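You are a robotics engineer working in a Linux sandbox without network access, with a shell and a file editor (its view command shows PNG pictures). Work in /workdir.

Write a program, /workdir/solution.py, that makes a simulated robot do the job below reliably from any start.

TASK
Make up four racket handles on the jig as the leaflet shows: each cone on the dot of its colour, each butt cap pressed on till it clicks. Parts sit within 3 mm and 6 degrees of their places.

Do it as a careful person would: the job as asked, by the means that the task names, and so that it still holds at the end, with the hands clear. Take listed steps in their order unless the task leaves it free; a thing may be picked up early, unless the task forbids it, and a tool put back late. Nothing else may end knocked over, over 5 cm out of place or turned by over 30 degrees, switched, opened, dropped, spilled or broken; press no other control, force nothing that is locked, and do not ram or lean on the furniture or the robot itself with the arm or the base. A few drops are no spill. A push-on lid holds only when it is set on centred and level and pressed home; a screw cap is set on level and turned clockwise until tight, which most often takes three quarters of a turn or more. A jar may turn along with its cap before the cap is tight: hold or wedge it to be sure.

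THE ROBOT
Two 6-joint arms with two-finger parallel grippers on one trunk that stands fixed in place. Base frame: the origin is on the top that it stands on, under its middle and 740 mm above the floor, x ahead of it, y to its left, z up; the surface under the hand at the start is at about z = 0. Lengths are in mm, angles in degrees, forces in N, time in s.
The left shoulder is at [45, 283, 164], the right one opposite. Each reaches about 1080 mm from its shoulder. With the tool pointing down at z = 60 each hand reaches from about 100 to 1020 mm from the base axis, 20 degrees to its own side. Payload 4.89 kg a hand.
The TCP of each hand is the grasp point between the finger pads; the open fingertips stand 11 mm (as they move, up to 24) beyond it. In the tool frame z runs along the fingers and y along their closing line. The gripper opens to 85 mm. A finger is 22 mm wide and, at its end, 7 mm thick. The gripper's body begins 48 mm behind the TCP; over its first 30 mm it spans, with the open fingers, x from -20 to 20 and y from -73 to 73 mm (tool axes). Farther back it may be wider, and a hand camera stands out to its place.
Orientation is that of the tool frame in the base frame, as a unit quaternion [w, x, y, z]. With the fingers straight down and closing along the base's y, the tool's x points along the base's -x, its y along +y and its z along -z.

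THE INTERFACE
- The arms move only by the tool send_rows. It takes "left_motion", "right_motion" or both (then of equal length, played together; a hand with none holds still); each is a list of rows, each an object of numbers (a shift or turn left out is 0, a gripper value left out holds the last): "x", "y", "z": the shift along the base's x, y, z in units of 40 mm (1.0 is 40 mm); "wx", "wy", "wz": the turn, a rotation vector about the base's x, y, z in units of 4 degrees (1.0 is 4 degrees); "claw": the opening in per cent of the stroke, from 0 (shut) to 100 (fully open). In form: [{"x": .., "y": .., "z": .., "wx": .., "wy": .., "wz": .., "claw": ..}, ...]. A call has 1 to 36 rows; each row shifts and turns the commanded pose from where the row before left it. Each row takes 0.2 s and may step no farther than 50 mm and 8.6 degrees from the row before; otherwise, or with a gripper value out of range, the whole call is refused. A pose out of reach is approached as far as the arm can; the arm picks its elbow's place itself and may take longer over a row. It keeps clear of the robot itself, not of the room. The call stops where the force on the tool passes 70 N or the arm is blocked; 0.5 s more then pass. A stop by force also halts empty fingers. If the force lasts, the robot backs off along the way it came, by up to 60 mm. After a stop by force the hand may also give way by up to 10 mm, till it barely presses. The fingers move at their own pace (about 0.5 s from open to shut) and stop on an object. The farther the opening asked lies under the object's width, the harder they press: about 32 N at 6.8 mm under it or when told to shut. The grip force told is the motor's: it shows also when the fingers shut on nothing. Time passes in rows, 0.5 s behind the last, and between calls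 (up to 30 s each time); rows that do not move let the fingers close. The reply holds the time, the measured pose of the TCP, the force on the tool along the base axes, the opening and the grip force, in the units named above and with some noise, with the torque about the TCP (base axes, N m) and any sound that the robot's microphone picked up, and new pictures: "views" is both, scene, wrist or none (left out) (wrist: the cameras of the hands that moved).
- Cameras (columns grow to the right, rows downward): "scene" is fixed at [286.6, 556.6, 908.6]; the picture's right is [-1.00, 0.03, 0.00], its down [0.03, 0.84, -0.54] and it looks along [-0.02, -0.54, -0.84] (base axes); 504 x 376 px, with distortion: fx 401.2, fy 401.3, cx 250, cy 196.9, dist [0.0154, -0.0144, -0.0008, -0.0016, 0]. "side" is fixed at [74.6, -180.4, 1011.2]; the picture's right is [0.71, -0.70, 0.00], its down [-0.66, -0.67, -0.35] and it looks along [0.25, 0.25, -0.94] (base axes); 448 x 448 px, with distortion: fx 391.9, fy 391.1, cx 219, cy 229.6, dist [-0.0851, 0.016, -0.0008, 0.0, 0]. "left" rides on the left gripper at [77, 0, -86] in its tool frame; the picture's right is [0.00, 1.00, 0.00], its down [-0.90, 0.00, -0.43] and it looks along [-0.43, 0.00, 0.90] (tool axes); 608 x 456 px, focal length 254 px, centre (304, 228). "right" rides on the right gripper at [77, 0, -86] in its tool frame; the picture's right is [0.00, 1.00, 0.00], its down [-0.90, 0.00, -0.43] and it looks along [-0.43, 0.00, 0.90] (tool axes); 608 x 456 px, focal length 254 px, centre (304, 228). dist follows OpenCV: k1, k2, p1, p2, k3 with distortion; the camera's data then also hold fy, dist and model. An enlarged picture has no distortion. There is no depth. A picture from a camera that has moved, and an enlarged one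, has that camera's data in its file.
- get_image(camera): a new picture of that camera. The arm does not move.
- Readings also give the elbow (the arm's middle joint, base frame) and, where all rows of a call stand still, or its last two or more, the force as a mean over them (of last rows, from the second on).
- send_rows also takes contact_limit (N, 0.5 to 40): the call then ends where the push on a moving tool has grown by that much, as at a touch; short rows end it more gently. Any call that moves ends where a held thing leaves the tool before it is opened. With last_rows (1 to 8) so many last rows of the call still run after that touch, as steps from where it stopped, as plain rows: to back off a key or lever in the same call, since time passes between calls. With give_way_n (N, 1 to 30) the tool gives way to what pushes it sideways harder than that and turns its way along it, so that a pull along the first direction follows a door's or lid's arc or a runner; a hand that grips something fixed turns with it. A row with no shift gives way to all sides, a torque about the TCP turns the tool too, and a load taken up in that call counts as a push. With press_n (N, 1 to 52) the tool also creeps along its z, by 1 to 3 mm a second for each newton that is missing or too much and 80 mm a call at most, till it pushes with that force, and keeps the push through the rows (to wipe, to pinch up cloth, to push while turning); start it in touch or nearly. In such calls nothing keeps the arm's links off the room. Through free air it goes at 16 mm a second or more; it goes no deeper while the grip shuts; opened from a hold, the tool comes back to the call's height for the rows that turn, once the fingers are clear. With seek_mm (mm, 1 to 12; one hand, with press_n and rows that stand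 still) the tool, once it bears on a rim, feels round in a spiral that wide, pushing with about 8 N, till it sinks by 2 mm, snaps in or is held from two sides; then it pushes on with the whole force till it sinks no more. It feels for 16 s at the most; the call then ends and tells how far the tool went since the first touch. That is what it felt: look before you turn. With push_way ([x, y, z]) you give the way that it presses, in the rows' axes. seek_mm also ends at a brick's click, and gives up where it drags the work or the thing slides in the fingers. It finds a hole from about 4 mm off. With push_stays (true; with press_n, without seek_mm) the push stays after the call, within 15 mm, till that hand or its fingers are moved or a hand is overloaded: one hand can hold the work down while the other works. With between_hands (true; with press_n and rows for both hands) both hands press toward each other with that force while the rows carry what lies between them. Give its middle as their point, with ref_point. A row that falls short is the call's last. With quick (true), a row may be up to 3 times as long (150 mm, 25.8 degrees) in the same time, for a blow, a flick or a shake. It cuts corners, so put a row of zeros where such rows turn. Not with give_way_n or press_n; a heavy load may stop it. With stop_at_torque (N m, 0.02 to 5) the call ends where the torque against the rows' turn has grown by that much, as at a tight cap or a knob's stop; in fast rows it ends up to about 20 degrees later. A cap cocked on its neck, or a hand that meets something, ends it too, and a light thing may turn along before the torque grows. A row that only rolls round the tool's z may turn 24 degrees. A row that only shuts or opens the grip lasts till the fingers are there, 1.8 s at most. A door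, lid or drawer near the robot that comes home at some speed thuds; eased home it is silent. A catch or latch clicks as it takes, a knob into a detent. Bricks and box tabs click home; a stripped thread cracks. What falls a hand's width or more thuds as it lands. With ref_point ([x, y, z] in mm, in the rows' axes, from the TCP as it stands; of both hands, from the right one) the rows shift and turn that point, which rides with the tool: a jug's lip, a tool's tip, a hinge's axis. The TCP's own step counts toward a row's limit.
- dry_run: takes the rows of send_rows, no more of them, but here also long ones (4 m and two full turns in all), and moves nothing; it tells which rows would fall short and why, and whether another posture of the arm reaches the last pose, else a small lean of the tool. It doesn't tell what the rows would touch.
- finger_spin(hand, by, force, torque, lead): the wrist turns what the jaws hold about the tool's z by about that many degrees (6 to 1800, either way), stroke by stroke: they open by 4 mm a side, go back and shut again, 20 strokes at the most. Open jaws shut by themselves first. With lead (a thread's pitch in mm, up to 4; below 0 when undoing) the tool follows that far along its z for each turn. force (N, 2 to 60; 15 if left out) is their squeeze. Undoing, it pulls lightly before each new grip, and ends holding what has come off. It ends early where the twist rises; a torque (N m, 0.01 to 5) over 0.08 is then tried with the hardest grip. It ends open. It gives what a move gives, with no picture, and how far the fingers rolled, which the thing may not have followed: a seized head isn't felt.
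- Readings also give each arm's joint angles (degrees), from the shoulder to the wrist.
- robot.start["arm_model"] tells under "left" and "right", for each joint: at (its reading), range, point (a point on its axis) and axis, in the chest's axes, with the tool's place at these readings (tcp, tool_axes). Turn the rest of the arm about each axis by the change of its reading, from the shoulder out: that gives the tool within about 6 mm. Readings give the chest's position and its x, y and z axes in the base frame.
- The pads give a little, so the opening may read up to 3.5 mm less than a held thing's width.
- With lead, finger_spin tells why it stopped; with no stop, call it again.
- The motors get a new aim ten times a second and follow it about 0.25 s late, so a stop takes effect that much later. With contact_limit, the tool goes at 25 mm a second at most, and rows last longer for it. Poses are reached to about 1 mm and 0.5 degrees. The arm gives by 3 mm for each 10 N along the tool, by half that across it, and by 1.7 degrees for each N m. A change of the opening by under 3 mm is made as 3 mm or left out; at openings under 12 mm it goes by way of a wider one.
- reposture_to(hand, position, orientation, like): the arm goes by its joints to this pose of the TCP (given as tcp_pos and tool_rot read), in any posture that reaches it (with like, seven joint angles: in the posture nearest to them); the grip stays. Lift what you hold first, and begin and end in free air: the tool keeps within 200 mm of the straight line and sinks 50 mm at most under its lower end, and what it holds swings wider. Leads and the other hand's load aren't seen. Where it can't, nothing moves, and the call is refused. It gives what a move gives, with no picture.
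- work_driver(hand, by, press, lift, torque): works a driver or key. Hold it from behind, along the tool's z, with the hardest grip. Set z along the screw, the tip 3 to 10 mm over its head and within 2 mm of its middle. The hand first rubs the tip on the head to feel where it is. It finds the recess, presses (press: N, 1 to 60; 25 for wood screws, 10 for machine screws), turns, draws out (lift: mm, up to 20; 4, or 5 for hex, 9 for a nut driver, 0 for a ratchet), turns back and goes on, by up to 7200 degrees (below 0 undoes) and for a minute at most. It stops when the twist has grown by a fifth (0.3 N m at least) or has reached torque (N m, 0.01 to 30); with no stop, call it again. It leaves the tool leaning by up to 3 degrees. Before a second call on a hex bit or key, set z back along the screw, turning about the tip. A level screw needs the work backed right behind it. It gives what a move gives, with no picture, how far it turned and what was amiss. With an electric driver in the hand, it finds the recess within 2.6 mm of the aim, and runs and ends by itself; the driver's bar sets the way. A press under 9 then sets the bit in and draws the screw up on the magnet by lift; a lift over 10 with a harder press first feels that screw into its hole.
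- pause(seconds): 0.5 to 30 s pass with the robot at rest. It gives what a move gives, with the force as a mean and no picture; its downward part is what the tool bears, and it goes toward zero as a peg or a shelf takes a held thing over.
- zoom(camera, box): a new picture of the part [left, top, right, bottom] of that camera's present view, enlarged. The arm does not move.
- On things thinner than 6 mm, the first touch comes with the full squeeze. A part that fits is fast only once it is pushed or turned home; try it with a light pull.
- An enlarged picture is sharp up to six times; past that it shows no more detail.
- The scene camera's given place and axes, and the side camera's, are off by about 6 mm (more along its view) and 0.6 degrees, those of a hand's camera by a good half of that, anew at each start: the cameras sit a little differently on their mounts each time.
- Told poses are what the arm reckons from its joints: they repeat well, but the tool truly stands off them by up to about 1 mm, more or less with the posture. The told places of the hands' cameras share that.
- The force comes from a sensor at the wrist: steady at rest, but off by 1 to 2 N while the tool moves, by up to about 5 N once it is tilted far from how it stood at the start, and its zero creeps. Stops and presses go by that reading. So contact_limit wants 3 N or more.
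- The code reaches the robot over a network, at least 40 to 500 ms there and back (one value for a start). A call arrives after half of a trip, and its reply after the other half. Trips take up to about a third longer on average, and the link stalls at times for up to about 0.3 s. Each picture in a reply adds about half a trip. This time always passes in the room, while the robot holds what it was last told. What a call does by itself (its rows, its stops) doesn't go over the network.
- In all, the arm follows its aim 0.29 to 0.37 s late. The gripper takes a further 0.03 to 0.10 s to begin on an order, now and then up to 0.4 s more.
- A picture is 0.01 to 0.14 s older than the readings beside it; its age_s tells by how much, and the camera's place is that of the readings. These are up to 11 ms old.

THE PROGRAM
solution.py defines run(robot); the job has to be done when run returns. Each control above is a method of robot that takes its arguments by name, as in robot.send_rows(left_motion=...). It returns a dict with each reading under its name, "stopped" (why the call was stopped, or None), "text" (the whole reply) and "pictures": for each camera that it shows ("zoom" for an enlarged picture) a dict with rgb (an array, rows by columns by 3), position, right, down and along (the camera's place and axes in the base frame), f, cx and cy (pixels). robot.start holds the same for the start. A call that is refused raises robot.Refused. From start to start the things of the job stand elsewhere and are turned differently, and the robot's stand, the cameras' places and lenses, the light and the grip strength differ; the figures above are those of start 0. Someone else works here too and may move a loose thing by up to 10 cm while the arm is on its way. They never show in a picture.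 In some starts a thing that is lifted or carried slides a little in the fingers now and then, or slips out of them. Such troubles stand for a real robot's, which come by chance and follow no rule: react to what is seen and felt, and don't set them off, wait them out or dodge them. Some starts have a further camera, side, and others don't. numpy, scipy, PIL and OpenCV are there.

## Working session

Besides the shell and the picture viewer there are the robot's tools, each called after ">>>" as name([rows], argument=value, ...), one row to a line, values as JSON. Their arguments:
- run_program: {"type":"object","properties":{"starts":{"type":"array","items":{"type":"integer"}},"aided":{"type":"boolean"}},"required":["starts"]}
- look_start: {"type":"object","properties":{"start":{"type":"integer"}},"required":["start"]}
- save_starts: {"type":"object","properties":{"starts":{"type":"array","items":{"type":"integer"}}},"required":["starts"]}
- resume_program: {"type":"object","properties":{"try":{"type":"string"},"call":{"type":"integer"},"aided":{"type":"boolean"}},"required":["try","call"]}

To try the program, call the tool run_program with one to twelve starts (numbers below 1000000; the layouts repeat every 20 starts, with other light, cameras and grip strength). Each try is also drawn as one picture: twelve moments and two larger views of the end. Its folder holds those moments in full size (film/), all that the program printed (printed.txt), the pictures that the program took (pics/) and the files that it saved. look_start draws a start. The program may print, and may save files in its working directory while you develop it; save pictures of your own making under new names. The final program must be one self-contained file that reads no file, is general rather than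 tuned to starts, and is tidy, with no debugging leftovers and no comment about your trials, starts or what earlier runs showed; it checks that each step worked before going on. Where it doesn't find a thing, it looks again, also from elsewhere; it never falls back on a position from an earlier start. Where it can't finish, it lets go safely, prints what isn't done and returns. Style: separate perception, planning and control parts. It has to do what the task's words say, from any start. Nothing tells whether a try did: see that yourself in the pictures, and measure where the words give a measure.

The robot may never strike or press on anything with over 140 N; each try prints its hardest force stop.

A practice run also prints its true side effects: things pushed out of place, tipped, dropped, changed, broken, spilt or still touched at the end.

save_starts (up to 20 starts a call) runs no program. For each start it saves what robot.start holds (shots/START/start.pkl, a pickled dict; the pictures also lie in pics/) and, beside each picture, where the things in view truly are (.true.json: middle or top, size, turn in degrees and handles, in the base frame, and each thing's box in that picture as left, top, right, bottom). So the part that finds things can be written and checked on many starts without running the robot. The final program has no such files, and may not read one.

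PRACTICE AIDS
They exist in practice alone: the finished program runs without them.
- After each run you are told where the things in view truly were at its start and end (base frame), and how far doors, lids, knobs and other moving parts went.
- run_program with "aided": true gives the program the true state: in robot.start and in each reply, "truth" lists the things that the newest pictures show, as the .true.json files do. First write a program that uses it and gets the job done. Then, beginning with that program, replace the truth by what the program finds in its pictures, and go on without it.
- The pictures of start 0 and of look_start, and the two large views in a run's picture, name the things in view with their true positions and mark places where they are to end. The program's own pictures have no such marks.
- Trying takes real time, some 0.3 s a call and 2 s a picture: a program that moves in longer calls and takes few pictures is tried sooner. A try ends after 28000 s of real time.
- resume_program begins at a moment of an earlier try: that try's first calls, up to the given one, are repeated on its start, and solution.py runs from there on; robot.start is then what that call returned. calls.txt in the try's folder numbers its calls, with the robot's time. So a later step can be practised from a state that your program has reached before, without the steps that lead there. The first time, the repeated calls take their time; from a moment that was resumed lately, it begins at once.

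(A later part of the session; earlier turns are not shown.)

```bash
cd /workdir && cat src/b_perception.py | head -330
```

```text
# ======================================================================================
# Perception: finding the shapes in the pictures of the hand cameras
# ======================================================================================

MOVED = 115.0          # how far round its old place a thing is looked for


def ramp(value, zero, one):
    return np.clip((value - zero) / (one - zero), 0, 1)


# How much a pixel is of a tone, from a = log(red / green), b = log(green / blue) and the
# brightness, all three relative to the bench top.
TONES = {
    "top": lambda a, b, light: ramp(np.hypot(a, b / 2), 0.09, 0.05),
    "red": lambda a, b, light: ramp(a - b, 0.25, 0.55) * ramp(a, 0.15, 0.35),
    "green": lambda a, b, light: (0.35 * ramp(a, 0, -0.15) * ramp(b, 0.2, 0.5)
                                  + 0.65 * ramp(np.minimum(-a, b + 0.3), 0.2, 0.45)),
    "blue": lambda a, b, light: (0.3 * ramp(-a - b, 0, 0.25) * ramp(a, 0.1, 0)
                                 + 0.7 * ramp(np.minimum(0.1 - a, -b), 0.3, 0.48)),
    "yellow": lambda a, b, light: ramp(b - 1.5 * a, 0.15, 0.4) * ramp(a, -0.3, -0.15),
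    "wood": lambda a, b, light: (ramp(a, 0.025, 0.085) * ramp(a, 0.22, 0.15)
                                 * ramp(b, 0, 0.06) * ramp(b, 0.5, 0.35)),
    "brown": lambda a, b, light: ramp(a, 0.08, 0.17) * ramp(a, 0.5, 0.35) * ramp(b, 0, 0.1),
    "grey": lambda a, b, light: ramp(np.hypot(a + 0.11, b + 0.24), 0.22, 0.1),
    "dark": lambda a, b, light: ((0.6 * ramp(light, 0.75, 0.45) + 0.4 * ramp(light, 0.4, 0.1))
                                 * ramp((a + b) * (light + 0.03), 0.125, 0.04)
                                 * ramp(np.hypot(a, b + 0.15), 0.65, 0.45)),
    "vivid": lambda a, b, light: ramp(np.hypot(a, b), 0.45, 0.6),
}


def sample(image, pixels):
    """Values of a picture at (column, row) places; zero outside it."""
    places = np.resize(np.clip(pixels - 0.5, -9, 9999), (pixels.size // 512 + 1, 256, 2))
    values = cv2.remap(image, places.astype(np.float32), None, cv2.INTER_LINEAR)
    values = values.reshape(-1, *image.shape[2:])[:pixels.size // 2]
    return values.reshape(pixels.shape[:-1] + image.shape[2:])


class Camera:
    """What has been learnt of a hand camera: its colour balance and the error of its mount."""

    def __init__(self):
        self.balance = None
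        self.mount = np.eye(4)
        self.calibrated = False


class View:
    """A picture with its geometry. The masks are things that hide what lies behind them."""

    def __init__(self, picture, camera, masks=(), whole=None):
        self.camera, self.masks = camera, list(masks)
        self.f, self.principal = picture["f"], np.array([picture["cx"], picture["cy"]])
        self.told = shift(*picture["position"])
        axes = np.array([picture["right"], picture["down"], picture["along"]])
        self.told[:3, :3] = Rotation.from_matrix(axes.T).as_matrix()
        rgb = cv2.GaussianBlur(picture["rgb"].astype(np.float32), (0, 0), 0.8)
        self.size = np.array(rgb.shape[1::-1])
        if camera.balance is None:
            camera.balance = self.bench_colour(rgb)
        rgb /= camera.balance
        rgb /= self.exposure(rgb, whole)
        self.light = rgb.mean(2)
        logs = np.log(rgb + 0.03)
        self.a, self.b = logs[..., 0] - logs[..., 1], logs[..., 1] - logs[..., 2]
        self.contrast = np.dstack([self.light, np.diff(rgb, axis=2) * np.float32([5, 2])])
        self.tones = {}

    def bench_colour(self, rgb):
        """The commonest colour of the top in front of the robot."""
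        pixels = self.project(grid((100, -450), (420, 450), 8).reshape(-1, 3))
        colours = sample(rgb, pixels)
        colours = colours[colours.min(1) > 0]
        hues = np.diff(np.log(colours), axis=1)
        usual = np.median(hues, axis=0)
        for _ in range(5):
            alike = np.abs(hues - usual).max(1) < 0.06
            usual = hues[alike].mean(0)
        return np.median(colours[alike], axis=0).astype(np.float32)

    def exposure(self, rgb, whole):
        """The brightness of the bench top; an enlargement takes it from its whole picture."""
        light = rgb.mean(2)
        if whole is None:
            hues = np.diff(np.log(rgb + 0.03), axis=2)
            return np.percentile(light[np.abs(hues).max(2) < 0.06], 70)
        pixels = grid((4, 4), self.size - 4, 8)[..., :2]
        same = (pixels - self.principal) * whole.f / self.f + whole.principal
        return np.median(sample(light, pixels) / (sample(whole.light, same) + 1e-3))

    @property
    def eye(self):
        return self.told @ self.camera.mount

    def tone(self, name):
        if name not in self.tones:
            self.tones[name] = TONES[name](self.a, self.b, self.light).astype(np.float32)
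        return self.tones[name]

    def pixels(self, points):
        """Where points of the camera's own frame show."""
        return points[..., :2] / np.maximum(points[..., 2:], 1) * self.f + self.principal

    def project(self, points):
        eye = self.eye
        return self.pixels((points - eye[:3, 3]) @ eye[:3, :3])

    def scale(self, point):
        """Pixels to the mm at a point."""
        return self.f / max((point - self.eye[:3, 3]) @ self.eye[:3, 2], 1)

    def open_area(self, others=(), behind=None):
        """One where no mask and none of the other things shows (in front of `behind`, if given)."""
        area = np.ones(self.size[::-1], np.uint8)
        eye = self.eye
        masks = [mask for mask in self.masks if behind is None or self.screens(mask, behind)]
        for thing in masks + list(others):
            for piece in thing.shape.pieces:
                if behind is not None and thing in others and not self.hides(thing, piece, behind):
                    continue
                corners = carry(inverse(eye) @ thing.pose, piece.corners)
                corners = corners[corners[:, 2] > 10]
                if len(corners) > 2:
                    hull = cv2.convexHull(np.round(self.pixels(corners) - 0.5).astype(np.int32))
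                    cv2.fillConvexPoly(area, hull, 0)
        border = 1 + 2 * int(np.ceil(self.f / 300))
        return cv2.erode(area, np.ones((border, border), np.uint8)).astype(np.float32)

    def screens(self, mask, thing):
        """Whether a mask lies at the lines of sight to a thing."""
        corners = carry(thing.pose, np.vstack([piece.skin(40) for piece in thing.shape.body]))
        return mask.distance(np.linspace(self.eye[:3, 3], corners, 30)).min() < 12

    @staticmethod
    def hides(thing, piece, other):
        """Whether a piece reaches high enough to hide some of another thing from above."""
        return carry(thing.pose, piece.corners)[:, 2].max() > other.centre[2] + 2


def grid(low, high, step):
    """Points on the plane z = 0, rows along y and columns along x."""
    x, y = np.meshgrid(np.arange(low[0], high[0], step), np.arange(low[1], high[1], step))
    return np.stack([x, y, np.zeros_like(x)], -1).astype(float)


def trace(corners, pixels, count):
    """Points round the convex hull of projected corners, their outward normals, and the hull."""
    order = cv2.convexHull(pixels.astype(np.float32), returnPoints=False)[:, 0]
    corners, pixels = corners[order], pixels[order]
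    sides = np.roll(pixels, -1, 0) - pixels
    spans = length(sides) + 1e-9
    normals = sides[:, ::-1] * (1, -1) / spans[:, None]
    normals *= np.sign(np.sum(normals * (pixels - pixels.mean(0))))
    ends = np.cumsum(spans)
    along = (np.arange(count) + 0.5) * ends[-1] / count
    side = np.searchsorted(ends, along)
    share = 1 - (ends[side] - along) / spans[side]
    points = corners[side] + share[:, None] * (np.roll(corners, -1, 0) - corners)[side]
    return points, normals[side], (normals, np.sum(normals * pixels, 1))


def outline(view, shape, placed, count):
    """Edge points of a shape placed in the camera's frame, and normals that lead out of its tone."""
    def pixels(points):
        return view.pixels(carry(placed, points))

    weights = np.array([piece.half.sum() for piece in shape.body])
    traces = [trace(piece.corners, pixels(piece.corners), int(count * weight / weights.sum()))
              for piece, weight in zip(shape.body, weights)]
    edges = []
    for points, normals, hull in traces:
        outer = np.ones(len(points), bool)
        for _, _, other in traces:
            if other is not hull:
                outer &= (pixels(points) @ other[0].T - other[1]).max(1) > -0.1
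        edges.append((points[outer], normals[outer]))
    if placed[:3, 2] @ placed[:3, 3] < -0.3 * length(placed[:3, 3]):
        for spot in shape.spots:
            points, normals, _ = trace(spot, pixels(spot), count // 2)
            edges.append((points, -normals))
    return np.vstack([e[0] for e in edges]), np.vstack([e[1] for e in edges])


def edge_depth(scale):
    """How many pixels to either side of an edge the picture is read."""
    return np.clip(0.7 * scale, 2, 6)


def distinctness(shape, within, without):
    """How surely the step between two samples of a picture is that of a shape's outline."""
    step = length(within - without) / ((within + without)[..., 0] / 2 + 0.05)
    return ramp(step, 0.45 * shape.contrast, shape.contrast)


def find_edges(view, thing, pixels, normals, reach, scale):
    """For each point the offset along its normal of the edge where a thing ends, and its worth.

    `reach` is how many pixels off the edge is expected.
    """
    step = max(0.5, reach / 6)
    pad = int(np.ceil(edge_depth(scale) / step))
    half = int(np.ceil(2.5 * reach / step)) + pad + 2
    offsets = np.arange(-half, half + 1) * step
    lines = pixels[:, None] + offsets[:, None] * normals[:, None]
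    tones = [sample(view.tone(thing.tone), lines - sheen * scale * normals[:, None])
             for sheen in thing.shape.sheens]
    contrast = sample(view.contrast, lines)
    gate = ramp(np.max(tones, 0)[:, :-2 * pad] - tones[0][:, 2 * pad:], 0, 0.5)
    gate *= distinctness(thing.shape, contrast[:, :-2 * pad], contrast[:, 2 * pad:])
    slope = np.sum(np.gradient(contrast, axis=1) ** 2, -1)
    offsets, slope = offsets[pad:-pad], slope[:, pad:-pad]
    best = (gate * np.sqrt(slope) * np.exp(-0.5 * (offsets / reach) ** 2)).argmax(1)
    weights = slope * np.exp(-0.5 * ((offsets - offsets[best, None]) / max(step, 1.2)) ** 2) + 1e-12
    return weights @ offsets / weights.sum(1), gate[np.arange(len(best)), best]


def adjust(sightings, thing, spread, reach):
    """The parameters that lay a thing's outline on the edges of some pictures.

    A sighting is (view, open area, function from the parameters to the thing's pose in the
    camera's frame). The parameters are expected near zero, within their `spread`.
    """
    spread = np.append(spread, 0.35)   # the last one takes up the blur's swelling of the outline
    values = np.zeros(len(spread))
    for reach_now in np.geomspace(reach, 0.3, 12):
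        normal, pull = np.diag(spread ** -2.0), -values * spread ** -2.0
        for view, area, place in sightings:
            placed = place(values)
            scale = view.f / max(carry(placed, thing.shape.middle)[0, 2], 1)
            points, normals = outline(view, thing.shape, placed, 110)
            pixels = view.pixels(carry(placed, points))
            width = max(reach_now * scale, 1.2)
            offsets, worth = find_edges(view, thing, pixels, normals, width, scale)
            slopes = np.ones((len(points), len(values)))
            for i, nudge in enumerate(np.eye(len(values))[:-1] * 0.01):
                moved = view.pixels(carry(place(values + nudge), points))
                slopes[:, i] = np.sum((moved - pixels) * normals, 1) / 0.01
            errors = offsets - values[-1]
            weights = worth * sample(area, pixels) / (1 + (1.2 * errors / width) ** 2) ** 2
            weights *= 12 / len(points) / max(0.35, 0.06 * scale, width / 12) ** 2
            normal += slopes.T @ (weights[:, None] * slopes)
            pull += slopes.T @ (weights * errors)
        values += np.linalg.solve(normal, pull)
    return values[:-1]


def support(view, area, thing):
    """How well a picture bears a thing out, from 0 to 1, and the share of it that is in sight."""
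    placed = inverse(view.eye) @ thing.pose
    points, normals = outline(view, thing.shape, placed, 110)
    pixels = view.pixels(carry(placed, points))
    scale = view.scale(thing.centre)
    across, slack = edge_depth(scale) * normals, max(1.3, 0.45 * scale)
    offsets, worth = find_edges(view, thing, pixels, normals, 1.5 * slack, scale)
    shown = sample(area, pixels) > 0.5
    distinct = shown * distinctness(thing.shape, sample(view.contrast, pixels - across),
                                    sample(view.contrast, pixels + across))
    toned = shown * sample(view.tone(thing.tone), pixels - across)
    borne_out = np.sum(shown & (worth > 0.3) & (np.abs(offsets) < slack))
    against_its_like = distinct[(worth <= 0.3) & (toned > 0.15)].sum()
    share = borne_out / max(shown.sum() - 0.8 * against_its_like, 25)
    return share * ramp(np.percentile(toned, 90), 0.3, 0.5), shown.mean()


def fit(view, area, thing, spread, reach, axes=np.eye(4), pivot=None):
    """The thing at the pose near its own that suits a picture best, with that pose's score.

    `spread` tells how far it may shift (mm) along and turn (degrees) about the given axes.
    """
    frame = axes.copy()
    frame[:3, 3] = thing.centre if pivot is None else pivot
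    to_camera, own = inverse(view.eye) @ frame, inverse(frame) @ thing.pose

    def moved(values):
        return shift(*values[:3]) @ turn(*values[3:6]) @ own

    values = adjust([(view, area, lambda v: to_camera @ moved(v))], thing, np.maximum(spread, 0.01), reach)
    fitted = replace(thing, pose=frame @ moved(values))
    fitted.score = support(view, area, fitted)[0]
    return fitted


def attitudes(shape, tilt):
    """The ways in which a shape can rest at a tilt, each on z = 0 with its middle over the origin."""
    if tilt % 180:
        angles = range(0, 360, 45 if tilt < 45 else 10)
    else:
        angles = range(0, shape.symmetry, 15 if shape in PARTS else 3)
    tilted = turn(y=tilt) @ shift(*-shape.middle)
    lowest = min(carry(tilted, piece.corners)[:, 2].min() for piece in shape.pieces)
    return [shift(z=-lowest) @ turn(z=angle) @ tilted for angle in angles]


def guesses(view, area, sought, tilt, places, band):
    """Rough poses, best first, at which the tone fills the outline and stops outside it."""
    shape, tone = sought.shape, view.tone(sought.tone)
    poses = attitudes(shape, tilt)
    centres = places + carry(poses[0], shape.middle)[0]
    pixels = view.project(centres)
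    blur = max(int(0.7 * shape.width * view.scale(centres.mean(0))), 1)
    likely = sample(cv2.blur(ramp(tone, 0.3, 0.5) * area, (blur, blur)), pixels) > 0.15
    places = places[likely]
    tiles = np.floor(places[:, :2] / max(90, 2 * shape.width)) @ (1, 1000)
    found = []
    for tile in np.unique(tiles):
        group = places[tiles == tile]
        middle = group.mean(0)
        scores = []
        for pose in poses:
            points, normals = outline(view, shape, inverse(view.eye) @ shift(*middle) @ pose, 36)
            pixels = view.project(carry(pose, points) + group[:, None])
            across = normals * max(band * view.scale(middle), 1.5)
            drop = sample(tone, pixels - across) - sample(tone, pixels + across)
            scores.append((drop * sample(area, pixels)).mean(1))
        found += [replace(sought, pose=shift(*place) @ poses[best], score=score) for place, best, score
                  in zip(group, np.argmax(scores, 0), np.max(scores, 0)) if score > 0.15]
    return sorted(found, key=lambda thing: -thing.score)


def flat(places):
    """The ground for things that stand on the bare top."""
    return 0.0


def label_mismatch(view, area, cap):
    """From 0 to 1, how far the label is missing from a cap's top, or shows in its mouth."""
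```

```bash
cd /workdir && cat src/b_perception.py | tail -n +331
```

```text
    sight = view.eye[:3, 3] - cap.centre
    facing = sight @ cap.pose[:3, 2] / length(sight)
    middle, rim = (view.project(carry(cap.pose, np.vstack([ring(r, CAP.top * (facing > 0), 16) for r in radii])))
                   for radii in ((2, 4, 5.5), (10, 11, 12.5)))
    ratio = np.median(sample(view.light, middle)) / (np.percentile(sample(view.light, rim), 70) + 0.01)
    return abs(ramp(ratio, 1.35, 1.85) - (facing > 0)) * ramp(abs(facing), 0.15, 0.3) * sample(area, middle).mean()


def fit_resting(view, area, thing, reach, free_height=0.0, free_tilt=True):
    """The fit of a thing that rests on the bench."""
    tilt = free_tilt * (12 if thing.shape is CAP else 1.5 if thing.shape in PARTS else 0)
    fitted = fit(view, area, thing, (8, 8, free_height, tilt, tilt, 20), reach)
    if thing.shape is CAP:
        fitted.score *= 1 - 0.45 * label_mismatch(view, area, fitted)
    return fitted


def settle(view, thing, ground, least_tilt):
    """The thing moved along the line of sight onto the ground; a slight tilt is taken for none."""
    pose, level = thing.pose, abs(thing.tilt - 90) > 90 - least_tilt
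    if level:
        pose = (shift(*thing.centre) @ turn(z=heading(pose)) @ turn(x=180 * (thing.tilt > 90))
                @ shift(*-thing.shape.middle))
    corners = carry(pose, thing.shape.corners)
    foot = thing.centre if level else corners[corners[:, 2].argmin()]
    sight = thing.centre - view.eye[:3, 3]
    return replace(thing, pose=shift(*sight * (ground(foot) - corners[:, 2].min()) / sight[2]) @ pose)


def search(view, area, sought, low, high, ground, tilts, most):
    """Up to so many things like the one sought for each tilt, between two corners of the bench."""
    band = np.clip(sought.shape.width / 10, 2.5, 7)
    places = grid(low, high, band).reshape(-1, 3)
    places[:, 2] = ground(places)
    found = []
    for tilt in tilts:
        rough = guesses(view, area, sought, tilt, places, band)
        for _ in range(most):
            if rough:
                thing = fit_resting(view, area, rough[0], band)
                thing.score *= ramp(support(view, area, thing)[1], 0.3, 0.7)
                found.append(settle(view, thing, ground, 12) if thing.shape is CAP else thing)
                apart = rough[0].distance(np.array([other.centre for other in rough])) > 6
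                rough = [other for other, keep in zip(rough, apart) if keep]
    return found


def merit(thing):
    """A thing's score, less a little for attitudes that are seldom met."""
    propped = min(abs(thing.tilt - tilt) for tilt in thing.shape.tilts) > 14
    return thing.score - 0.12 * (thing.tilt > 45) - 0.1 * propped


def choose(views, areas, found, most, mirages):
    """The best of the things found, judged in all pictures, none of them inside another."""
    for thing in found:
        votes = []
        for view, area in zip(views, areas):
            if support(view, area, thing)[1] > 0.6:
                votes.append(fit_resting(view, area, thing, 5).score)
        thing.score = (2 * thing.score + sum(votes)) / (2 + len(votes))
        if any(other.label == thing.label and length(other.centre - thing.centre) < 15 for other in mirages):
            thing.score *= 0.6
    chosen = []
    for thing in sorted(found, key=merit, reverse=True):
        if len(chosen) < most and thing.score > 0.4 and all(
                min(other.distance(thing.centre), thing.distance(other.centre)) > 6 for other in chosen):
            chosen.append(thing)
    return chosen


def borrows_edges(view, area, thing, bench):
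    """Whether what looks like a toppled part is just the rim of the jig or of a board."""
    if thing.tilt < 45:
        return False
    rims = [edging(other) for other in [bench.jig] + bench.boards]
    return support(view, area * view.open_area(rims), thing)[0] < 0.55


def find_all(views, sought, most, bench, known, ground):
    """Looks all over the bench for things like the one sought; the known ones are passed over."""
    areas = [view.open_area(known) for view in views]
    found, chosen = [], []
    for tilts in (sought.shape.tilts[:1], sought.shape.tilts[1:]):
        if sum(thing.score > 0.75 for thing in chosen) < most:
            for view, area in zip(views, areas):
                more = search(view, area, sought, bench.low, bench.high, ground, tilts, most + 1)
                found += [thing for thing in more
                          if thing.score > 0.4 and not borrows_edges(view, area, thing, bench)]
            chosen = choose(views, areas, [replace(thing) for thing in found], most, bench.mirages)
    return chosen


def top_maps(views, tone, places):
    """For each picture, where on the bench's plane a tone shows, and where the picture sees it."""
    pixels = [view.project(places) for view in views]
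    return (np.array([sample(view.tone(tone), at) > 0.5 for view, at in zip(views, pixels)]),
            np.array([sample(view.open_area(), at) > 0.5 for view, at in zip(views, pixels)]))


def patches(mask, places, least):
    """The broad, connected patches of a map that have at least so many cells, the largest first."""
    mask = cv2.morphologyEx(mask.astype(np.uint8), cv2.MORPH_OPEN, np.ones((7, 7), np.uint8))
    count, labels = cv2.connectedComponents(mask)
    found = [places[labels == label][:, :2] for label in range(1, count)]
    return sorted((patch for patch in found if len(patch) >= least), key=len, reverse=True)


def measure_room(views, bench):
    """Finds how far the top reaches, and the leaflet and the heaps of cloth on it."""
    places = grid((-60, -900), (900, 900), 6)
    shows, seen = top_maps(views, "top", places)
    top = patches((shows & seen).any(0), places, 600)
    if not top:
        raise Trouble("the bench top is not in sight")
    top = np.vstack(top)
    back, wall = np.percentile(top[:, 0], (0.5, 99.5))
    right, left = np.percentile(top[:, 1], (0.3, 99.7))
    bench.low, bench.high = np.array([back, right]), np.array([wall, left])
    on_top = ((places[..., :2] > bench.low) & (places[..., :2] < bench.high)).all(-1)
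    bench.clutter = []
    shows, seen = top_maps(views, "grey", places)
    paper = cv2.morphologyEx((shows & seen).any(0).astype(np.uint8), cv2.MORPH_CLOSE, np.ones((7, 7), np.uint8))
    for sheet in patches(paper & on_top & (places[..., 0] > wall - 270), places, 900)[:1]:
        front = sheet[sheet[:, 0] < sheet[:, 0].min() + 36]
        middle = (front[:, 1].min() + front[:, 1].max()) / 2
        bench.clutter.append(Thing(LEAFLET, shift(front[:, 0].min(), middle) @ turn(y=-LEAFLET_SLOPE)))
    shows, seen = top_maps(views, "vivid", places)
    for heap in patches((shows | ~seen).all(0) & (shows & seen).any(0) & on_top, places, 200):
        middle, size, angle = cv2.minAreaRect(heap.astype(np.float32))
        x, y = np.maximum(np.array(size) / 2 - 20, 10)
        bench.clutter.append(Thing(Shape("heap", [block((-x, x), (-y, y), (0, 90))]),
                                   shift(*middle) @ turn(z=angle)))


def nearest_variant(thing, pose):
    """The thing with that one of its like poses which is turned least from the given pose."""
    variants = thing.variants()
    return replace(thing, pose=variants[np.argmax(variants[:, :3, 0] @ pose[:3, 0])])


def read_dots(views, jig):
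    """The colour of each station's dot."""
    shares = np.zeros((len(STATIONS), len(COLOURS)))
    for view, (i, x), (j, colour) in product(views, enumerate(STATIONS), enumerate(COLOURS)):
        rim = view.project(carry(jig.pose, ring(0.75 * DOT_RADIUS, JIG_TOP, x=x)))
        shares[i, j] += sample(view.tone(colour), rim).mean()
    dots = [COLOURS[j] for j in shares.argmax(1)]
    if len(set(dots)) < len(dots):
        raise Trouble("the colours of the dots are not clear")
    return dots


def face_tray(views, tray, parts):
    """The cone board, turned so that its pegs lie where the pictures show something standing."""
    def evidence(pose):
        total = 0.0
        for view, (x, y) in product(views, TRAY_PEGS):
            pixels = view.project(carry(pose, np.vstack([ring(3, z, 8, x, y) for z in (17, 25, 33)])))
            if sample(areas[view], pixels).min() > 0.5:
                spread = np.std(np.log(sample(view.light, pixels) + 0.02))
                total += min(spread, 0.2) - 0.08
        return total

    areas = {view: view.open_area(parts) for view in views}
    return replace(tray, pose=max(tray.variants(), key=evidence))


def survey(views, bench):
    """Finds the jig, the boards and the loose parts, and tells whether all parts were seen well."""
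    fixed = [Thing(POST, np.eye(4))] + bench.clutter
    jigs = find_all(views, Thing(JIG, None), 1, bench, fixed, flat)
    if not jigs:
        return False
    bench.jig = nearest_variant(jigs[0], (bench.jig or jigs[0]).pose)
    bench.dots = bench.dots or read_dots(views, bench.jig)
    known = fixed + bench.assembly() + [Thing(DOTS, bench.jig.pose)]
    trays = find_all(views, Thing(TRAY, None), 1, bench, known, flat)
    bench.boards = trays + find_all(views, Thing(RACK, None), 1, bench, known + trays, flat)
    bench.loose = []
    for shape in PARTS:
        wanted = [bench.seat(shape, station).colour for station in range(len(STATIONS))
                  if (shape, station) not in bench.seated]
        for colour in dict.fromkeys(wanted):
            bench.loose += find_all(views, Thing(shape, None, colour), wanted.count(colour),
                                    bench, known, bench.ground)
    bench.boards[:len(trays)] = [face_tray(views, tray, bench.loose) for tray in trays]
    return sum(part.score > 0.6 for part in bench.loose) + len(bench.seated) == len(PARTS) * len(STATIONS)


def calibrate(camera, views, jig):
    """Learns the error of a camera's mount from pictures of the jig taken from several sides."""
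    def mount(values):
        return shift(*values[:3]) @ turn(*values[3:6])

    def placed(values):
        return shift(*values[6:8]) @ jig.pose @ turn(z=values[8])

    def sighting(view):
        return view, view.open_area(), lambda values: inverse(view.told @ mount(values)) @ placed(values)

    sightings = [sighting(view) for view in views]
    values = adjust(sightings, jig, (4, 4, 4, 0.4, 0.4, 0.4, 8, 8, 2), 8)
    camera.mount = mount(values)
    jig = replace(jig, pose=placed(values))
    if min(support(view, area, jig)[0] for view, area, _ in sightings) < 0.5:
        camera.mount = np.eye(4)
        raise Trouble("the pictures of the jig do not agree")
    camera.calibrated = True


def track(view, thing, others, ground):
    """Updates a thing from a picture, looking round its old place if it is no longer there.

    Tells whether the picture shows it.
    """
    best = fit_resting(view, view.open_area(others, behind=thing), thing, 6)
    if thing.shape is CAP:
        best = settle(view, best, ground, 12)
    if best.score < 0.5:
        low, high = thing.centre[:2] - MOVED, thing.centre[:2] + MOVED
        tilts = [tilt for tilt in thing.shape.tilts if tilt < 45 or abs(tilt - thing.tilt) < 20]
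        found = search(view, view.open_area(others), thing, low, high, ground, tilts, 2)
        found = [other for other in found if other.score > 0.7 and length(other.centre - thing.centre) > 12]
        best = max([best] + found, key=merit)
    if best.score > 0.45:
        thing.pose, thing.score = nearest_variant(best, thing.pose).pose, best.score
    return best.score > 0.45


def in_sight(view, thing, others):
    """The share of a thing's outline that a picture can show."""
    return support(view, view.open_area(others, behind=thing), thing)[1]


def refresh(view, bench, focus):
    """Brings a thing up to date, and those round it that are seen well enough from above."""
    for thing in [bench.jig] + bench.boards + bench.loose:
        others = [other for other in bench.loose + bench.assembly() if other is not thing]
        sight = view.eye[:3, 3] - thing.centre
        near = thing.distance(focus.centre) < 140 and lean(sight / length(sight)) < 58
        if (near or thing is focus) and in_sight(view, thing, others) > 0.5:
            if thing.shape in PARTS:
                track(view, thing, others + [Thing(DOTS, bench.jig.pose)], bench.ground)
            else:
                track(view, thing, others, flat)


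def examine(view, part, bench):
    """Finds the exact pose of a loose part in an enlarged picture, however it has come to rest."""
    shape, part.examined = part.shape, True
    area = view.open_area([other for other in bench.loose + bench.assembly() if other is not part], part)
    low, high = part.centre[:2] - 10, part.centre[:2] + 10
    found = [fit_resting(view, area, part, 3)]
    found += search(view, area, part, low, high, bench.ground, [t for t in shape.tilts if t < 45], 1)
    upright = [thing for thing in found if thing.tilt < 45 and thing.score > 0.75]
    if not upright:
        found += search(view, area, part, low, high, bench.ground, [t for t in shape.tilts if t > 45], 1)
        end_for_end = shift(z=shape.top) @ turn(y=180)
        found += [fit_resting(view, area, replace(thing, pose=thing.pose @ end_for_end), 3)
                  for thing in found if abs(thing.tilt - 90) < 5]
    best = max(upright or found, key=lambda thing: merit(thing) + 0.03 * thing.pose[:3, 2] @ part.pose[:3, 2])
    best = fit_resting(view, area, best, 1.5, free_height=2.5)
    settled = settle(view, best, bench.ground, 7 if shape is CAP else 15)
    tilted = 1 < settled.tilt < 179
    settled = fit_resting(view, area, settled, 2, free_height=tilted, free_tilt=tilted)
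    if settled.score > best.score - 0.2:
        best = settle(view, settled, bench.ground, 1) if shape is CAP else settled
    if best.score < 0.5:
        bench.mirages.append(part)
        raise Trouble(f"the {part.label} is not where it was")
    part.pose, part.score = best.pose, best.score


def find_held(view, load, tool):
    """The held part in the tool frame; it may have slid or swung between the pads."""
    area = view.open_area(behind=replace(load, pose=tool @ load.pose))
    pads = shift(z=fingertip(load.shape.width) - 8)
    found = []
    for slides, swings in (((0, -3, 4), (0,)), ((-4, 0, 5, 10, 16), (-24, -12, 0, 12, 24))):
        if not found or max(thing.score for thing in found) < 0.75:
            for slide, swing in product(slides, swings):
                pose = shift(z=-slide) @ tool @ pads @ turn(y=swing) @ inverse(pads) @ load.pose
                found.append(fit(view, area, replace(load, pose=pose), (3, 1, 3, 1, 4, 1), 3,
                                 tool, (tool @ pads)[:3, 3]))
    best = max(found, key=lambda thing: thing.score - length(difference(tool @ load.pose, thing.pose)[1]) / 250)
    if best.score < 0.45:
        raise Trouble(f"the {load.label} cannot be made out in the fingers")
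    return replace(best, pose=inverse(tool) @ best.pose)


def find_seated(view, seat, others):
    """A part on the jig as a picture shows it."""
    top = carry(seat.pose, np.array([0, 0, seat.shape.top]))[0]
    return fit(view, view.open_area(others, seat), seat, (1.5, 1.5, 1, 0.6, 0.6, 8), 2.5, pivot=top)
```

```bash
cd /workdir && cat src/c_planning.py
```

```text
# ======================================================================================
# Planning: grasps, ways in and out of the work, and routes between them
# ======================================================================================

STANDOFF = 90.0        # the empty hand looks at a part from this far back
HOVER = 8.0            # a part is lined up this far over where it goes on
WORK_GAP = 3.0         # the least room that the hand needs at the work
TRAVEL_GAP = 22.0      # ... and the room that it keeps on its way
HEADROOM, SHELF_DEPTH = 645.0, 260.0   # the shelf over the back of the bench
LENS = np.array([77, 0, -86])          # a hand camera's place in the tool frame
DETOURS = 120          # places by way of which a route may go
STEEPEST = 58          # degrees that the tool may lean
POSTURE_SCALE = np.array([500, 400, 400, 250, 250, 90])   # mm of travel for each radian

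# Where a part is gripped across its axis: (height of the pads' middle, width there, cost).
GRIP_PLACES = {CONE: ((41.2, 25.4, 0), (30, 25.4, 4), (11, 18.4, 7)),
               HANDLE: ((132, 24, 0), (105, 24, 4), (75, 24, 4), (40, 24, 5)),
               CAP: ((7.5, 29.2, 0),)}
GRIP_DEPTH = {CONE: 8, HANDLE: 16, CAP: 2.5}   # how far the fingertips may go beyond that place


class Arm:
    """Kinematics of one arm with its elbow up.

    A posture is (bearing, rise of the upper arm, bend of the elbow, pitch, sway, roll) in radians.
    """

    def __init__(self, model, chest):
        base, shoulder, _, elbow, wrist, hub, flange = np.array(model["point"]) + chest
        across, last = np.array(model["axis"])[[1, 6]]
        centre = flange + (hub - flange) @ last * last
        self.shoulder = np.array([base[0], base[1], shoulder[2]])
        self.offset = (centre - base) @ across
        self.upper, self.fore = (length(np.cross(link, across))
                                 for link in (elbow - shoulder, wrist - elbow))
        self.wrist, self.hand = length(centre - hub), length(model["tcp"] + chest - centre)
        self.column = rod(self.shoulder * (1, 1, 0), self.shoulder, 68)

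    @staticmethod
    def plane(bearing):
        cos, sin = np.cos(bearing), np.sin(bearing)
        return np.stack([cos, sin, 0 * cos], -1), np.stack([-sin, cos, 0 * cos], -1)

    def posture(self, poses):
        """The postures for tool poses, and which of them the arm can take with some to spare."""
        x, z = poses[..., :3, 0], poses[..., :3, 2]
        centre = poses[..., :3, 3] - self.hand * z - self.shoulder
        radius = np.maximum(length(centre[..., :2]), abs(self.offset))
        bearing = np.arctan2(centre[..., 1], centre[..., 0]) - np.arcsin(self.offset / radius)
        ahead, across = self.plane(bearing)
        link = np.cross(z, across)
        link /= length(link)[..., None] + 1e-9
        wrist = centre - self.wrist * link
        out, up = np.sum(wrist * ahead, -1), wrist[..., 2]
        bend = np.arccos(np.clip((out ** 2 + up ** 2 - self.upper ** 2 - self.fore ** 2)
                                 / (2 * self.upper * self.fore), -1, 1))
        rise = np.arctan2(up, out) + np.arctan2(self.fore * np.sin(bend),
                                                self.upper + self.fore * np.cos(bend))
        pitch = np.arctan2(link[..., 2], np.sum(link * ahead, -1))
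        sway = np.arcsin(np.clip(np.sum(z * across, -1), -1, 1))
        roll = np.arctan2(np.sum(x * np.cross(link, z), -1), -np.sum(x * link, -1))
        fine = ((radius > abs(self.offset) + 25) & (bend > np.radians(22)) & (bend < np.radians(156))
                & (np.abs(roll) < np.radians(166)))
        return np.stack([bearing, rise, bend, pitch, sway, roll], -1), fine

    def chain(self, postures):
        """The tool poses of postures, and the arm's links as (start, end, radius)."""
        bearing, rise, bend, pitch, sway, roll = np.moveaxis(postures, -1, 0)
        ahead, across = self.plane(bearing)

        def raised(angle):
            return np.cos(angle)[..., None] * ahead + np.sin(angle)[..., None] * (0, 0, 1)

        inward = np.sign(self.offset) * across
        shoulder = self.shoulder + 0 * ahead
        elbow = shoulder + self.upper * raised(rise)
        wrist = elbow + self.fore * raised(rise - bend)
        link = raised(pitch)
        hub = wrist + self.offset * across
        centre = hub + self.wrist * link
        z = np.cos(sway)[..., None] * raised(pitch - np.pi / 2) + np.sin(sway)[..., None] * across
        x = np.sin(roll)[..., None] * np.cross(link, z) - np.cos(roll)[..., None] * link
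        poses = np.zeros(bearing.shape + (4, 4))
        poses[..., :3, :] = np.stack([x, np.cross(z, x), z, centre + self.hand * z], -1)
        poses[..., 3, 3] = 1
        return poses, [(shoulder, shoulder + 138 * inward, 72),
                       (shoulder + 138 * inward, elbow + 138 * inward, 84),
                       (elbow + 138 * inward, elbow + 7 * inward, 72),
                       (elbow + 7 * inward, wrist + 7 * inward, 56),
                       (wrist - 10 * inward, hub, 50),
                       (hub - 15 * link, centre, 50),
                       (centre - 15 * z, centre + (self.hand - 112) * z, 46)]

    def body(self, pose, thickest=np.inf):
        """The arm as things, with its tool at a pose."""
        links = self.chain(self.posture(pose)[0])[1]
        return [self.column] + [rod(start, end, min(radius, thickest)) for start, end, radius in links]


def link_distance(points, start, end, radius):
    """How far each set of points is from the capsule that goes with it."""
    points, axis = points - start[:, None], (end - start)[:, None]
    share = np.clip(np.sum(points * axis, -1) / np.sum(axis * axis, -1), 0, 1)
    return length(points - share[..., None] * axis) - radius


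@lru_cache(maxsize=None)
def skin(shape):
    return np.vstack([piece.skin(6 if piece in shape.body else 14) for piece in shape.pieces])


@dataclass(eq=False)
class Grasp:
    held: np.ndarray     # the part's pose in the tool frame
    width: float         # of the part between the pads
    opening: int         # of the fingers as they come and go
    cost: float


def holds(shape):
    """Yields the ways to have a part between pads that are at the origin and close along y.

    Each is (the part's pose, its width there, cost).
    """
    for (height, width, cost), pitch in product(GRIP_PLACES[shape], range(-180, 180, 15)):
        seen_end_on = shape is HANDLE and -60 <= pitch <= -30
        yield turn(y=pitch) @ shift(z=-height), width, cost + 3 * seen_end_on
    if shape is not HANDLE:
        for roll in (-90, 90):
            yield turn(x=roll) @ shift(z=-shape.top / 2), shape.top, 6


@lru_cache(maxsize=None)
def grasps(shape):
    """The holds of a part, with the pads more or less deep and the fingers more or less open."""
    deepest = GRIP_DEPTH[shape]
    pads = [(0, deepest, 0), (0, min(deepest, 4) - 1, 0.8)]
    pads += [(side * 6, depth, cost) for side in (-1, 1)
             for depth, cost in ((min(deepest, 6), 0.5), (1, 1.2))]
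    found = []
    for (pose, width, hold_cost), (aside, depth, cost) in product(holds(shape), pads):
        held = shift(aside, 0, fingertip(width) - depth) @ DOWN @ pose
        points = carry(held, skin(shape))
        if min(piece.distance(points).min() for piece in gripper(round(width)).extras) > WORK_GAP:
            found += [Grasp(held, width, round(width + spare), hold_cost + cost + spare_cost)
                      for spare, spare_cost in ((15, 0), (10, 1.5))]
    return found


def lean_cost(tools, steepest=STEEPEST):
    degrees = lean(-tools[..., :3, 2])
    return np.where(degrees > steepest, np.inf, 0.8 * (degrees / 15) ** 1.5)


@dataclass(eq=False)
class Target:
    """The poses that a part may have at the work, and the way of the full hand from there:

    straight up by `rise`, then along the tool's z by `back`.
    """
    poses: np.ndarray
    rise: float = 0.0
    back: float = 0.0
    steepest: float = STEEPEST


@dataclass(eq=False)
class Access:
    """A way to the work: the part's pose there, the tool's pose, and what it costs."""
    part: np.ndarray
    tool: np.ndarray
    posture: np.ndarray
    cost: float


@dataclass(eq=False)
class Plan:
    side: str
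    part: Thing
    grasp: Grasp
    pick: Access
    cost: float


class Planner:
    def __init__(self, bench, arms, tool_pose):
        self.bench, self.arms, self.tool_pose = bench, arms, tool_pose
        self.parks = {side: shift(127, 188 * sign, 680) @ DOWN for side, sign in SIDES.items()}
        self.parked = {side: arms[side].body(pose) + [Thing(gripper(85), pose)]
                       for side, pose in self.parks.items()}

    def present(self, side):
        return self.arms[side].posture(self.tool_pose(side))[0]

    def stations(self):
        """The stations in the order of the work: a handle near a shoulder is in that arm's way."""
        def clearance(station):
            top = self.bench.seat(CAP, station).centre
            return min(length(top - arm.shoulder) for arm in self.arms.values())
        return sorted(range(len(STATIONS)), key=clearance, reverse=True)

    def gaps(self, side, postures, opening, load=None, slack=0.0):
        """For each posture the room between the arm and each obstacle; the other arm is parked.

        The arm's links, though not its hand, are taken as thinner by the `slack`.
        """
        arm = self.arms[side]
        tools, links = arm.chain(postures)
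        carried = skin(gripper(opening))
        if load is not None:
            carried = np.vstack([carried, carry(load.pose, skin(load.shape)[::2])])
        hand = carry(tools, carried)
        balls, radii = [], []
        for start, end, radius in links:
            for share in np.linspace(0, 1, int(length(end - start).max() / 35) + 2):
                balls.append(start + share * (end - start))
                radii.append(radius - slack)
        points = np.concatenate([hand, np.stack(balls, 1)], 1)
        radii = np.concatenate([np.zeros(len(carried)), radii])
        x, y, z = np.moveaxis(points, -1, 0)
        (_, right), (wall, left) = self.bench.low, self.bench.high
        room = (z, wall - x, left - y, y - right, np.maximum(wall - SHELF_DEPTH - x, HEADROOM - z))
        columns = [(gap - radii).min(1) for gap in room] + [arm.column.distance(hand).min(1)]
        columns += [link_distance(hand, *links[i]).min(1) for i in (1, 3)]
        low = points.min(0) - radii[:, None] - TRAVEL_GAP
        high = points.max(0) + radii[:, None] + TRAVEL_GAP
        others = [thing for name in SIDES if name != side for thing in self.parked[name]]
        for thing in self.bench.things() + others:
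            for piece in thing.shape.pieces:
                corners = carry(thing.pose, piece.corners)
                near = ((high > corners.min(0)) & (low < corners.max(0))).all(1)
                local = (points[:, near] - thing.pose[:3, 3]) @ thing.pose[:3, :3]
                columns.append((piece.distance(local) - radii[near]).min(1, initial=TRAVEL_GAP))
        return np.minimum(np.stack(columns, 1), TRAVEL_GAP)

    def accesses(self, side, target, held, opening):
        """The ways to have the tool at a target; the empty hand comes or goes along the tool's z."""
        tools = target.poses @ inverse(held)
        costs = lean_cost(tools, target.steepest)
        parts, tools, costs = (array[np.isfinite(costs)] for array in (target.poses, tools, costs))
        steps = [(up, 0) for up in np.linspace(0, target.rise, 5)] + [(target.rise, target.back)]
        steps += [(0, STANDOFF * share) for share in (0.15, 0.35, 0.65, 1)]
        tracks = np.stack([shift(z=up) @ tools @ shift(z=-off) for up, off in steps], 1)
        postures, fine = self.arms[side].posture(tracks)
        found = []
        for i in np.flatnonzero(fine.all(1)):
            gaps = self.gaps(side, postures[i], opening).min(0)
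            if gaps.min() >= WORK_GAP:
                bends = np.degrees(postures[i, :, 2])
                strain = max(45 - bends.min(), 0) / 15 + max(bends.max() - 148, 0) / 8
                crowding = 3 * np.sum(np.maximum(1 - gaps / 16, 0) ** 2)
                found.append(Access(parts[i], tools[i], postures[i, 0], costs[i] + strain + crowding))
        return found

    def blindness(self, tool, part):
        """What it costs that other things hide a part from the camera of a tool at a pose."""
        marks = carry(part.pose, np.vstack([ring(part.shape.width / 3, z, 4) for z in (0, part.shape.top)]))
        sights = np.linspace(carry(tool, LENS), marks, 40)[:-3]
        others = [thing for thing in self.bench.things() if thing is not part]
        return 12 * np.any([thing.distance(sights) < 1 for thing in others], axis=(0, 1)).mean() ** 2

    @staticmethod
    def travel_cost(start, end):
        return length((end - start) * POSTURE_SCALE) / 700

    def by_effort(self, side, accesses):
        """Accesses in the order of their cost with the way there."""
        here = self.present(side)
        return sorted(accesses, key=lambda access: access.cost + self.travel_cost(here, access.posture))

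    def lift(self, part):
        """How far a part has to rise to be free of pegs, pins and the parts beside it."""
        lowest = carry(part.pose, part.shape.corners)[:, 2].min()
        on_jig = self.bench.ground(part.centre) == JIG_TOP
        return max((PIN_TOP + 25 if on_jig else 68 if part.shape is HANDLE else 85) - lowest, 30)

    def plans(self, parts, target, sides, dearest=np.inf):
        """Yields the ways, cheapest first, to take one of the parts so that it can go to a target.

        `sides` gives the hands that may do it, each with what it costs to use it; no grasp
        may cost more than `dearest`.
        """
        waiting = []
        for part, grasp in product(parts, grasps(parts[0].shape)):
            to_tool = inverse(grasp.held)
            least = (lean_cost(part.variants() @ to_tool).min()
                     + lean_cost(target.poses @ to_tool, target.steepest).min())
            if np.isfinite(least) and grasp.cost <= dearest:
                waiting += [(least + grasp.cost + cost, side, part, grasp) for side, cost in sides.items()]
        ready, places = [], {}
        for least, side, part, grasp in sorted(waiting, key=lambda entry: entry[0]):
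            while ready and ready[0].cost < least + 3.5:
                yield ready.pop(0)
            picks = self.accesses(side, Target(part.variants(), self.lift(part)), grasp.held, grasp.opening)
            if picks and (side, grasp) not in places:
                places[side, grasp] = self.accesses(side, target, grasp.held, grasp.opening)
            for pick in picks if places.get((side, grasp)) else []:
                onward = min(place.cost + self.travel_cost(pick.posture, place.posture) / 2
                             for place in places[side, grasp])
                there = (self.travel_cost(self.present(side), pick.posture)
                         + self.blindness(pick.tool @ shift(z=-STANDOFF), part))
                ready.append(Plan(side, part, grasp, pick,
                                  sides[side] + grasp.cost + there + pick.cost + onward))
            ready.sort(key=lambda plan: plan.cost)
        yield from ready

    @staticmethod
    def seating(seat):
        """The target for a part that goes on the jig; from its end the camera sees where it goes."""
        rise = MOUTH[seat.shape] - SEAT[seat.shape] + HOVER
        if seat.shape is CAP:
            return Target(seat.variants(), rise, back=55, steepest=36)
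        return Target(seat.variants(), rise, back=20)

    def rest_spots(self, shape):
        """A few even places for a part, with room for a leaning hand and within both arms' reach."""
        bench = self.bench
        spots = grid((150, -360), (bench.high[0] - 150, 360), 15).reshape(-1, 3)
        spots[:, 2] = bench.ground(spots)
        reach = np.min([length((spots - arm.shoulder)[:, :2]) for arm in self.arms.values()], axis=0)
        costs = length(spots - bench.jig.pose[:3, 3]) / 3 + 3 * np.maximum(340 - reach, 0)
        for height, weight in ((40, 20), (200, 4)):
            room = np.min([thing.distance(spots + (0, 0, height)) for thing in bench.things()], axis=0)
            costs += weight * np.maximum(height - room, 0)
        for radius in np.linspace(20, 25 + shape.top / 2, 4):
            rim = spots[:, None] + ring(radius, 2, 24)
            bumpy = np.min([thing.distance(rim) for thing in bench.things()], axis=0) < 1.5
            costs += 1000 * (bumpy | (bench.ground(rim) != spots[:, 2:])).any(1)
        for _ in range(3):
            spot = spots[costs.argmin()]
            yield spot
            costs[length(spots - spot) < 100] = np.inf

    @staticmethod
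    def rest_poses(shape, spot, tilt):
        return np.array([shift(*spot) @ pose for pose in attitudes(shape, tilt)[::3]])

    @staticmethod
    def resting(part, poses):
        return Target(np.concatenate([replace(part, pose=pose).variants() for pose in poses]), 60)

    def rests(self, part):
        """Yields the targets at which a part can be put down."""
        for tilt, spot in product(REST_TILTS[part.shape], self.rest_spots(part.shape)):
            yield self.resting(part, self.rest_poses(part.shape, spot, tilt))

    def stopovers(self, part, target):
        """Yields rests from which a part gets to a target, directly or by way of the rests before."""
        def onward_cost(pose, goal):
            plans = self.plans([replace(part, pose=pose)], goal, dict.fromkeys(SIDES, 0), dearest=1.2)
            return next((plan.cost for plan in plans), np.inf)

        goals = {None: target}
        for tilt, spot in product(REST_TILTS[part.shape], self.rest_spots(part.shape)):
            poses = self.rest_poses(part.shape, spot, tilt)
            for goal in [goal for other, goal in goals.items() if other != tilt]:
                costs = np.array([onward_cost(pose, goal) for pose in poses])
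                if np.isfinite(costs.min()):
                    rest = self.resting(part, poses[costs < costs.min() + 2.5])
                    goals.setdefault(tilt, rest)
                    yield rest
                    break
        if len(goals) > 1:
            yield from self.rests(part)

    def viewpoints(self, side, point, distance):
        """The ways to have the open hand point at something from a distance."""
        target = Target(np.array([shift(*point) @ turn(z=angle) for angle in range(0, 360, 30)]))
        return [access for pitch in (0, -20, 20)
                for access in self.accesses(side, target, shift(z=distance) @ DOWN @ turn(y=pitch), 85)]

    def inspections(self, side, part):
        """The ways to look at a part from close by, the best first."""
        places = self.viewpoints(side, part.centre, 190)
        return self.by_effort(side, [replace(place, cost=place.cost + 3 * self.blindness(place.tool, part))
                                     for place in places])

    def presses(self, side, cap):
        """The ways to have the shut fingers' lowest edge just over the middle of a cap."""
        return [access for pitch in (0, -15, 15, -30, 30) for access in self.accesses(
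            side, Target(cap.variants()),
            shift(-11 * np.sign(pitch), 0, fingertip(0)) @ DOWN @ turn(y=pitch) @ shift(z=-CAP.top - HOVER), 0)]

    @staticmethod
    def between(start, end, step):
        count = int(length((end - start) * POSTURE_SCALE) / step) + 2
        return np.linspace(start, end, count)

    def route(self, side, goal, opening, load=None):
        """The legs, each a run of tool poses, that take a hand to a goal clear of everything."""
        arm = self.arms[side]
        ends = np.array([self.present(side), arm.posture(goal)[0]])
        tools = arm.chain(ends)[0]
        random = np.random.default_rng(0)
        detours = arm.chain(ends[0] + random.random((DETOURS, 1)) * (ends[1] - ends[0]))[0]
        detours[:, :2, 3] += random.uniform(-150, 150, (DETOURS, 2))
        detours[:, 2, 3] = random.uniform(tools[:, 2, 3].min() - 20, tools[:, 2, 3].max() + 170, DETOURS)
        above = [shift(z=up) @ pose for pose in tools for up in (30, 70, 120, 180)]
        postures, fine = arm.posture(np.concatenate([above, detours]))
        for slack in (0, TRAVEL_GAP - WORK_GAP):
            path = self.shortest_path(np.vstack([ends, postures[fine]]),
                                      partial(self.gaps, side, opening=opening, load=load, slack=slack))
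            if path is not None:
                return [arm.chain(self.between(start, end, 4))[0] for start, end in zip(path, path[1:])]
        return None

    def shortest_path(self, nodes, gaps_of):
        """Postures that lead from the first node to the second and nowhere get closer to a thing."""
        gaps = gaps_of(nodes)
        free = (gaps >= np.minimum(gaps[0], gaps[1]) - 1).all(1)
        nodes, gaps = nodes[free], gaps[free]
        costs = length((nodes[:, None] - nodes) * POSTURE_SCALE) + 40
        clear = set()
        for _ in range(400):
            before = dijkstra(costs, indices=0, return_predecessors=True)[1]
            if before[1] < 0:
                break
            path = [1]
            while path[0] != 0:
                path.insert(0, before[path[0]])
            legs = list(zip(path, path[1:]))
            for a, b in (leg for leg in legs if leg not in clear):
                passing = gaps_of(self.between(nodes[a], nodes[b], 12))
                if (passing < np.minimum(gaps[a], gaps[b]) - 2).any():
                    costs[a, b] = costs[b, a] = 0
                    break
                clear.add((a, b))
            else:
                return nodes[path]
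        return None
```

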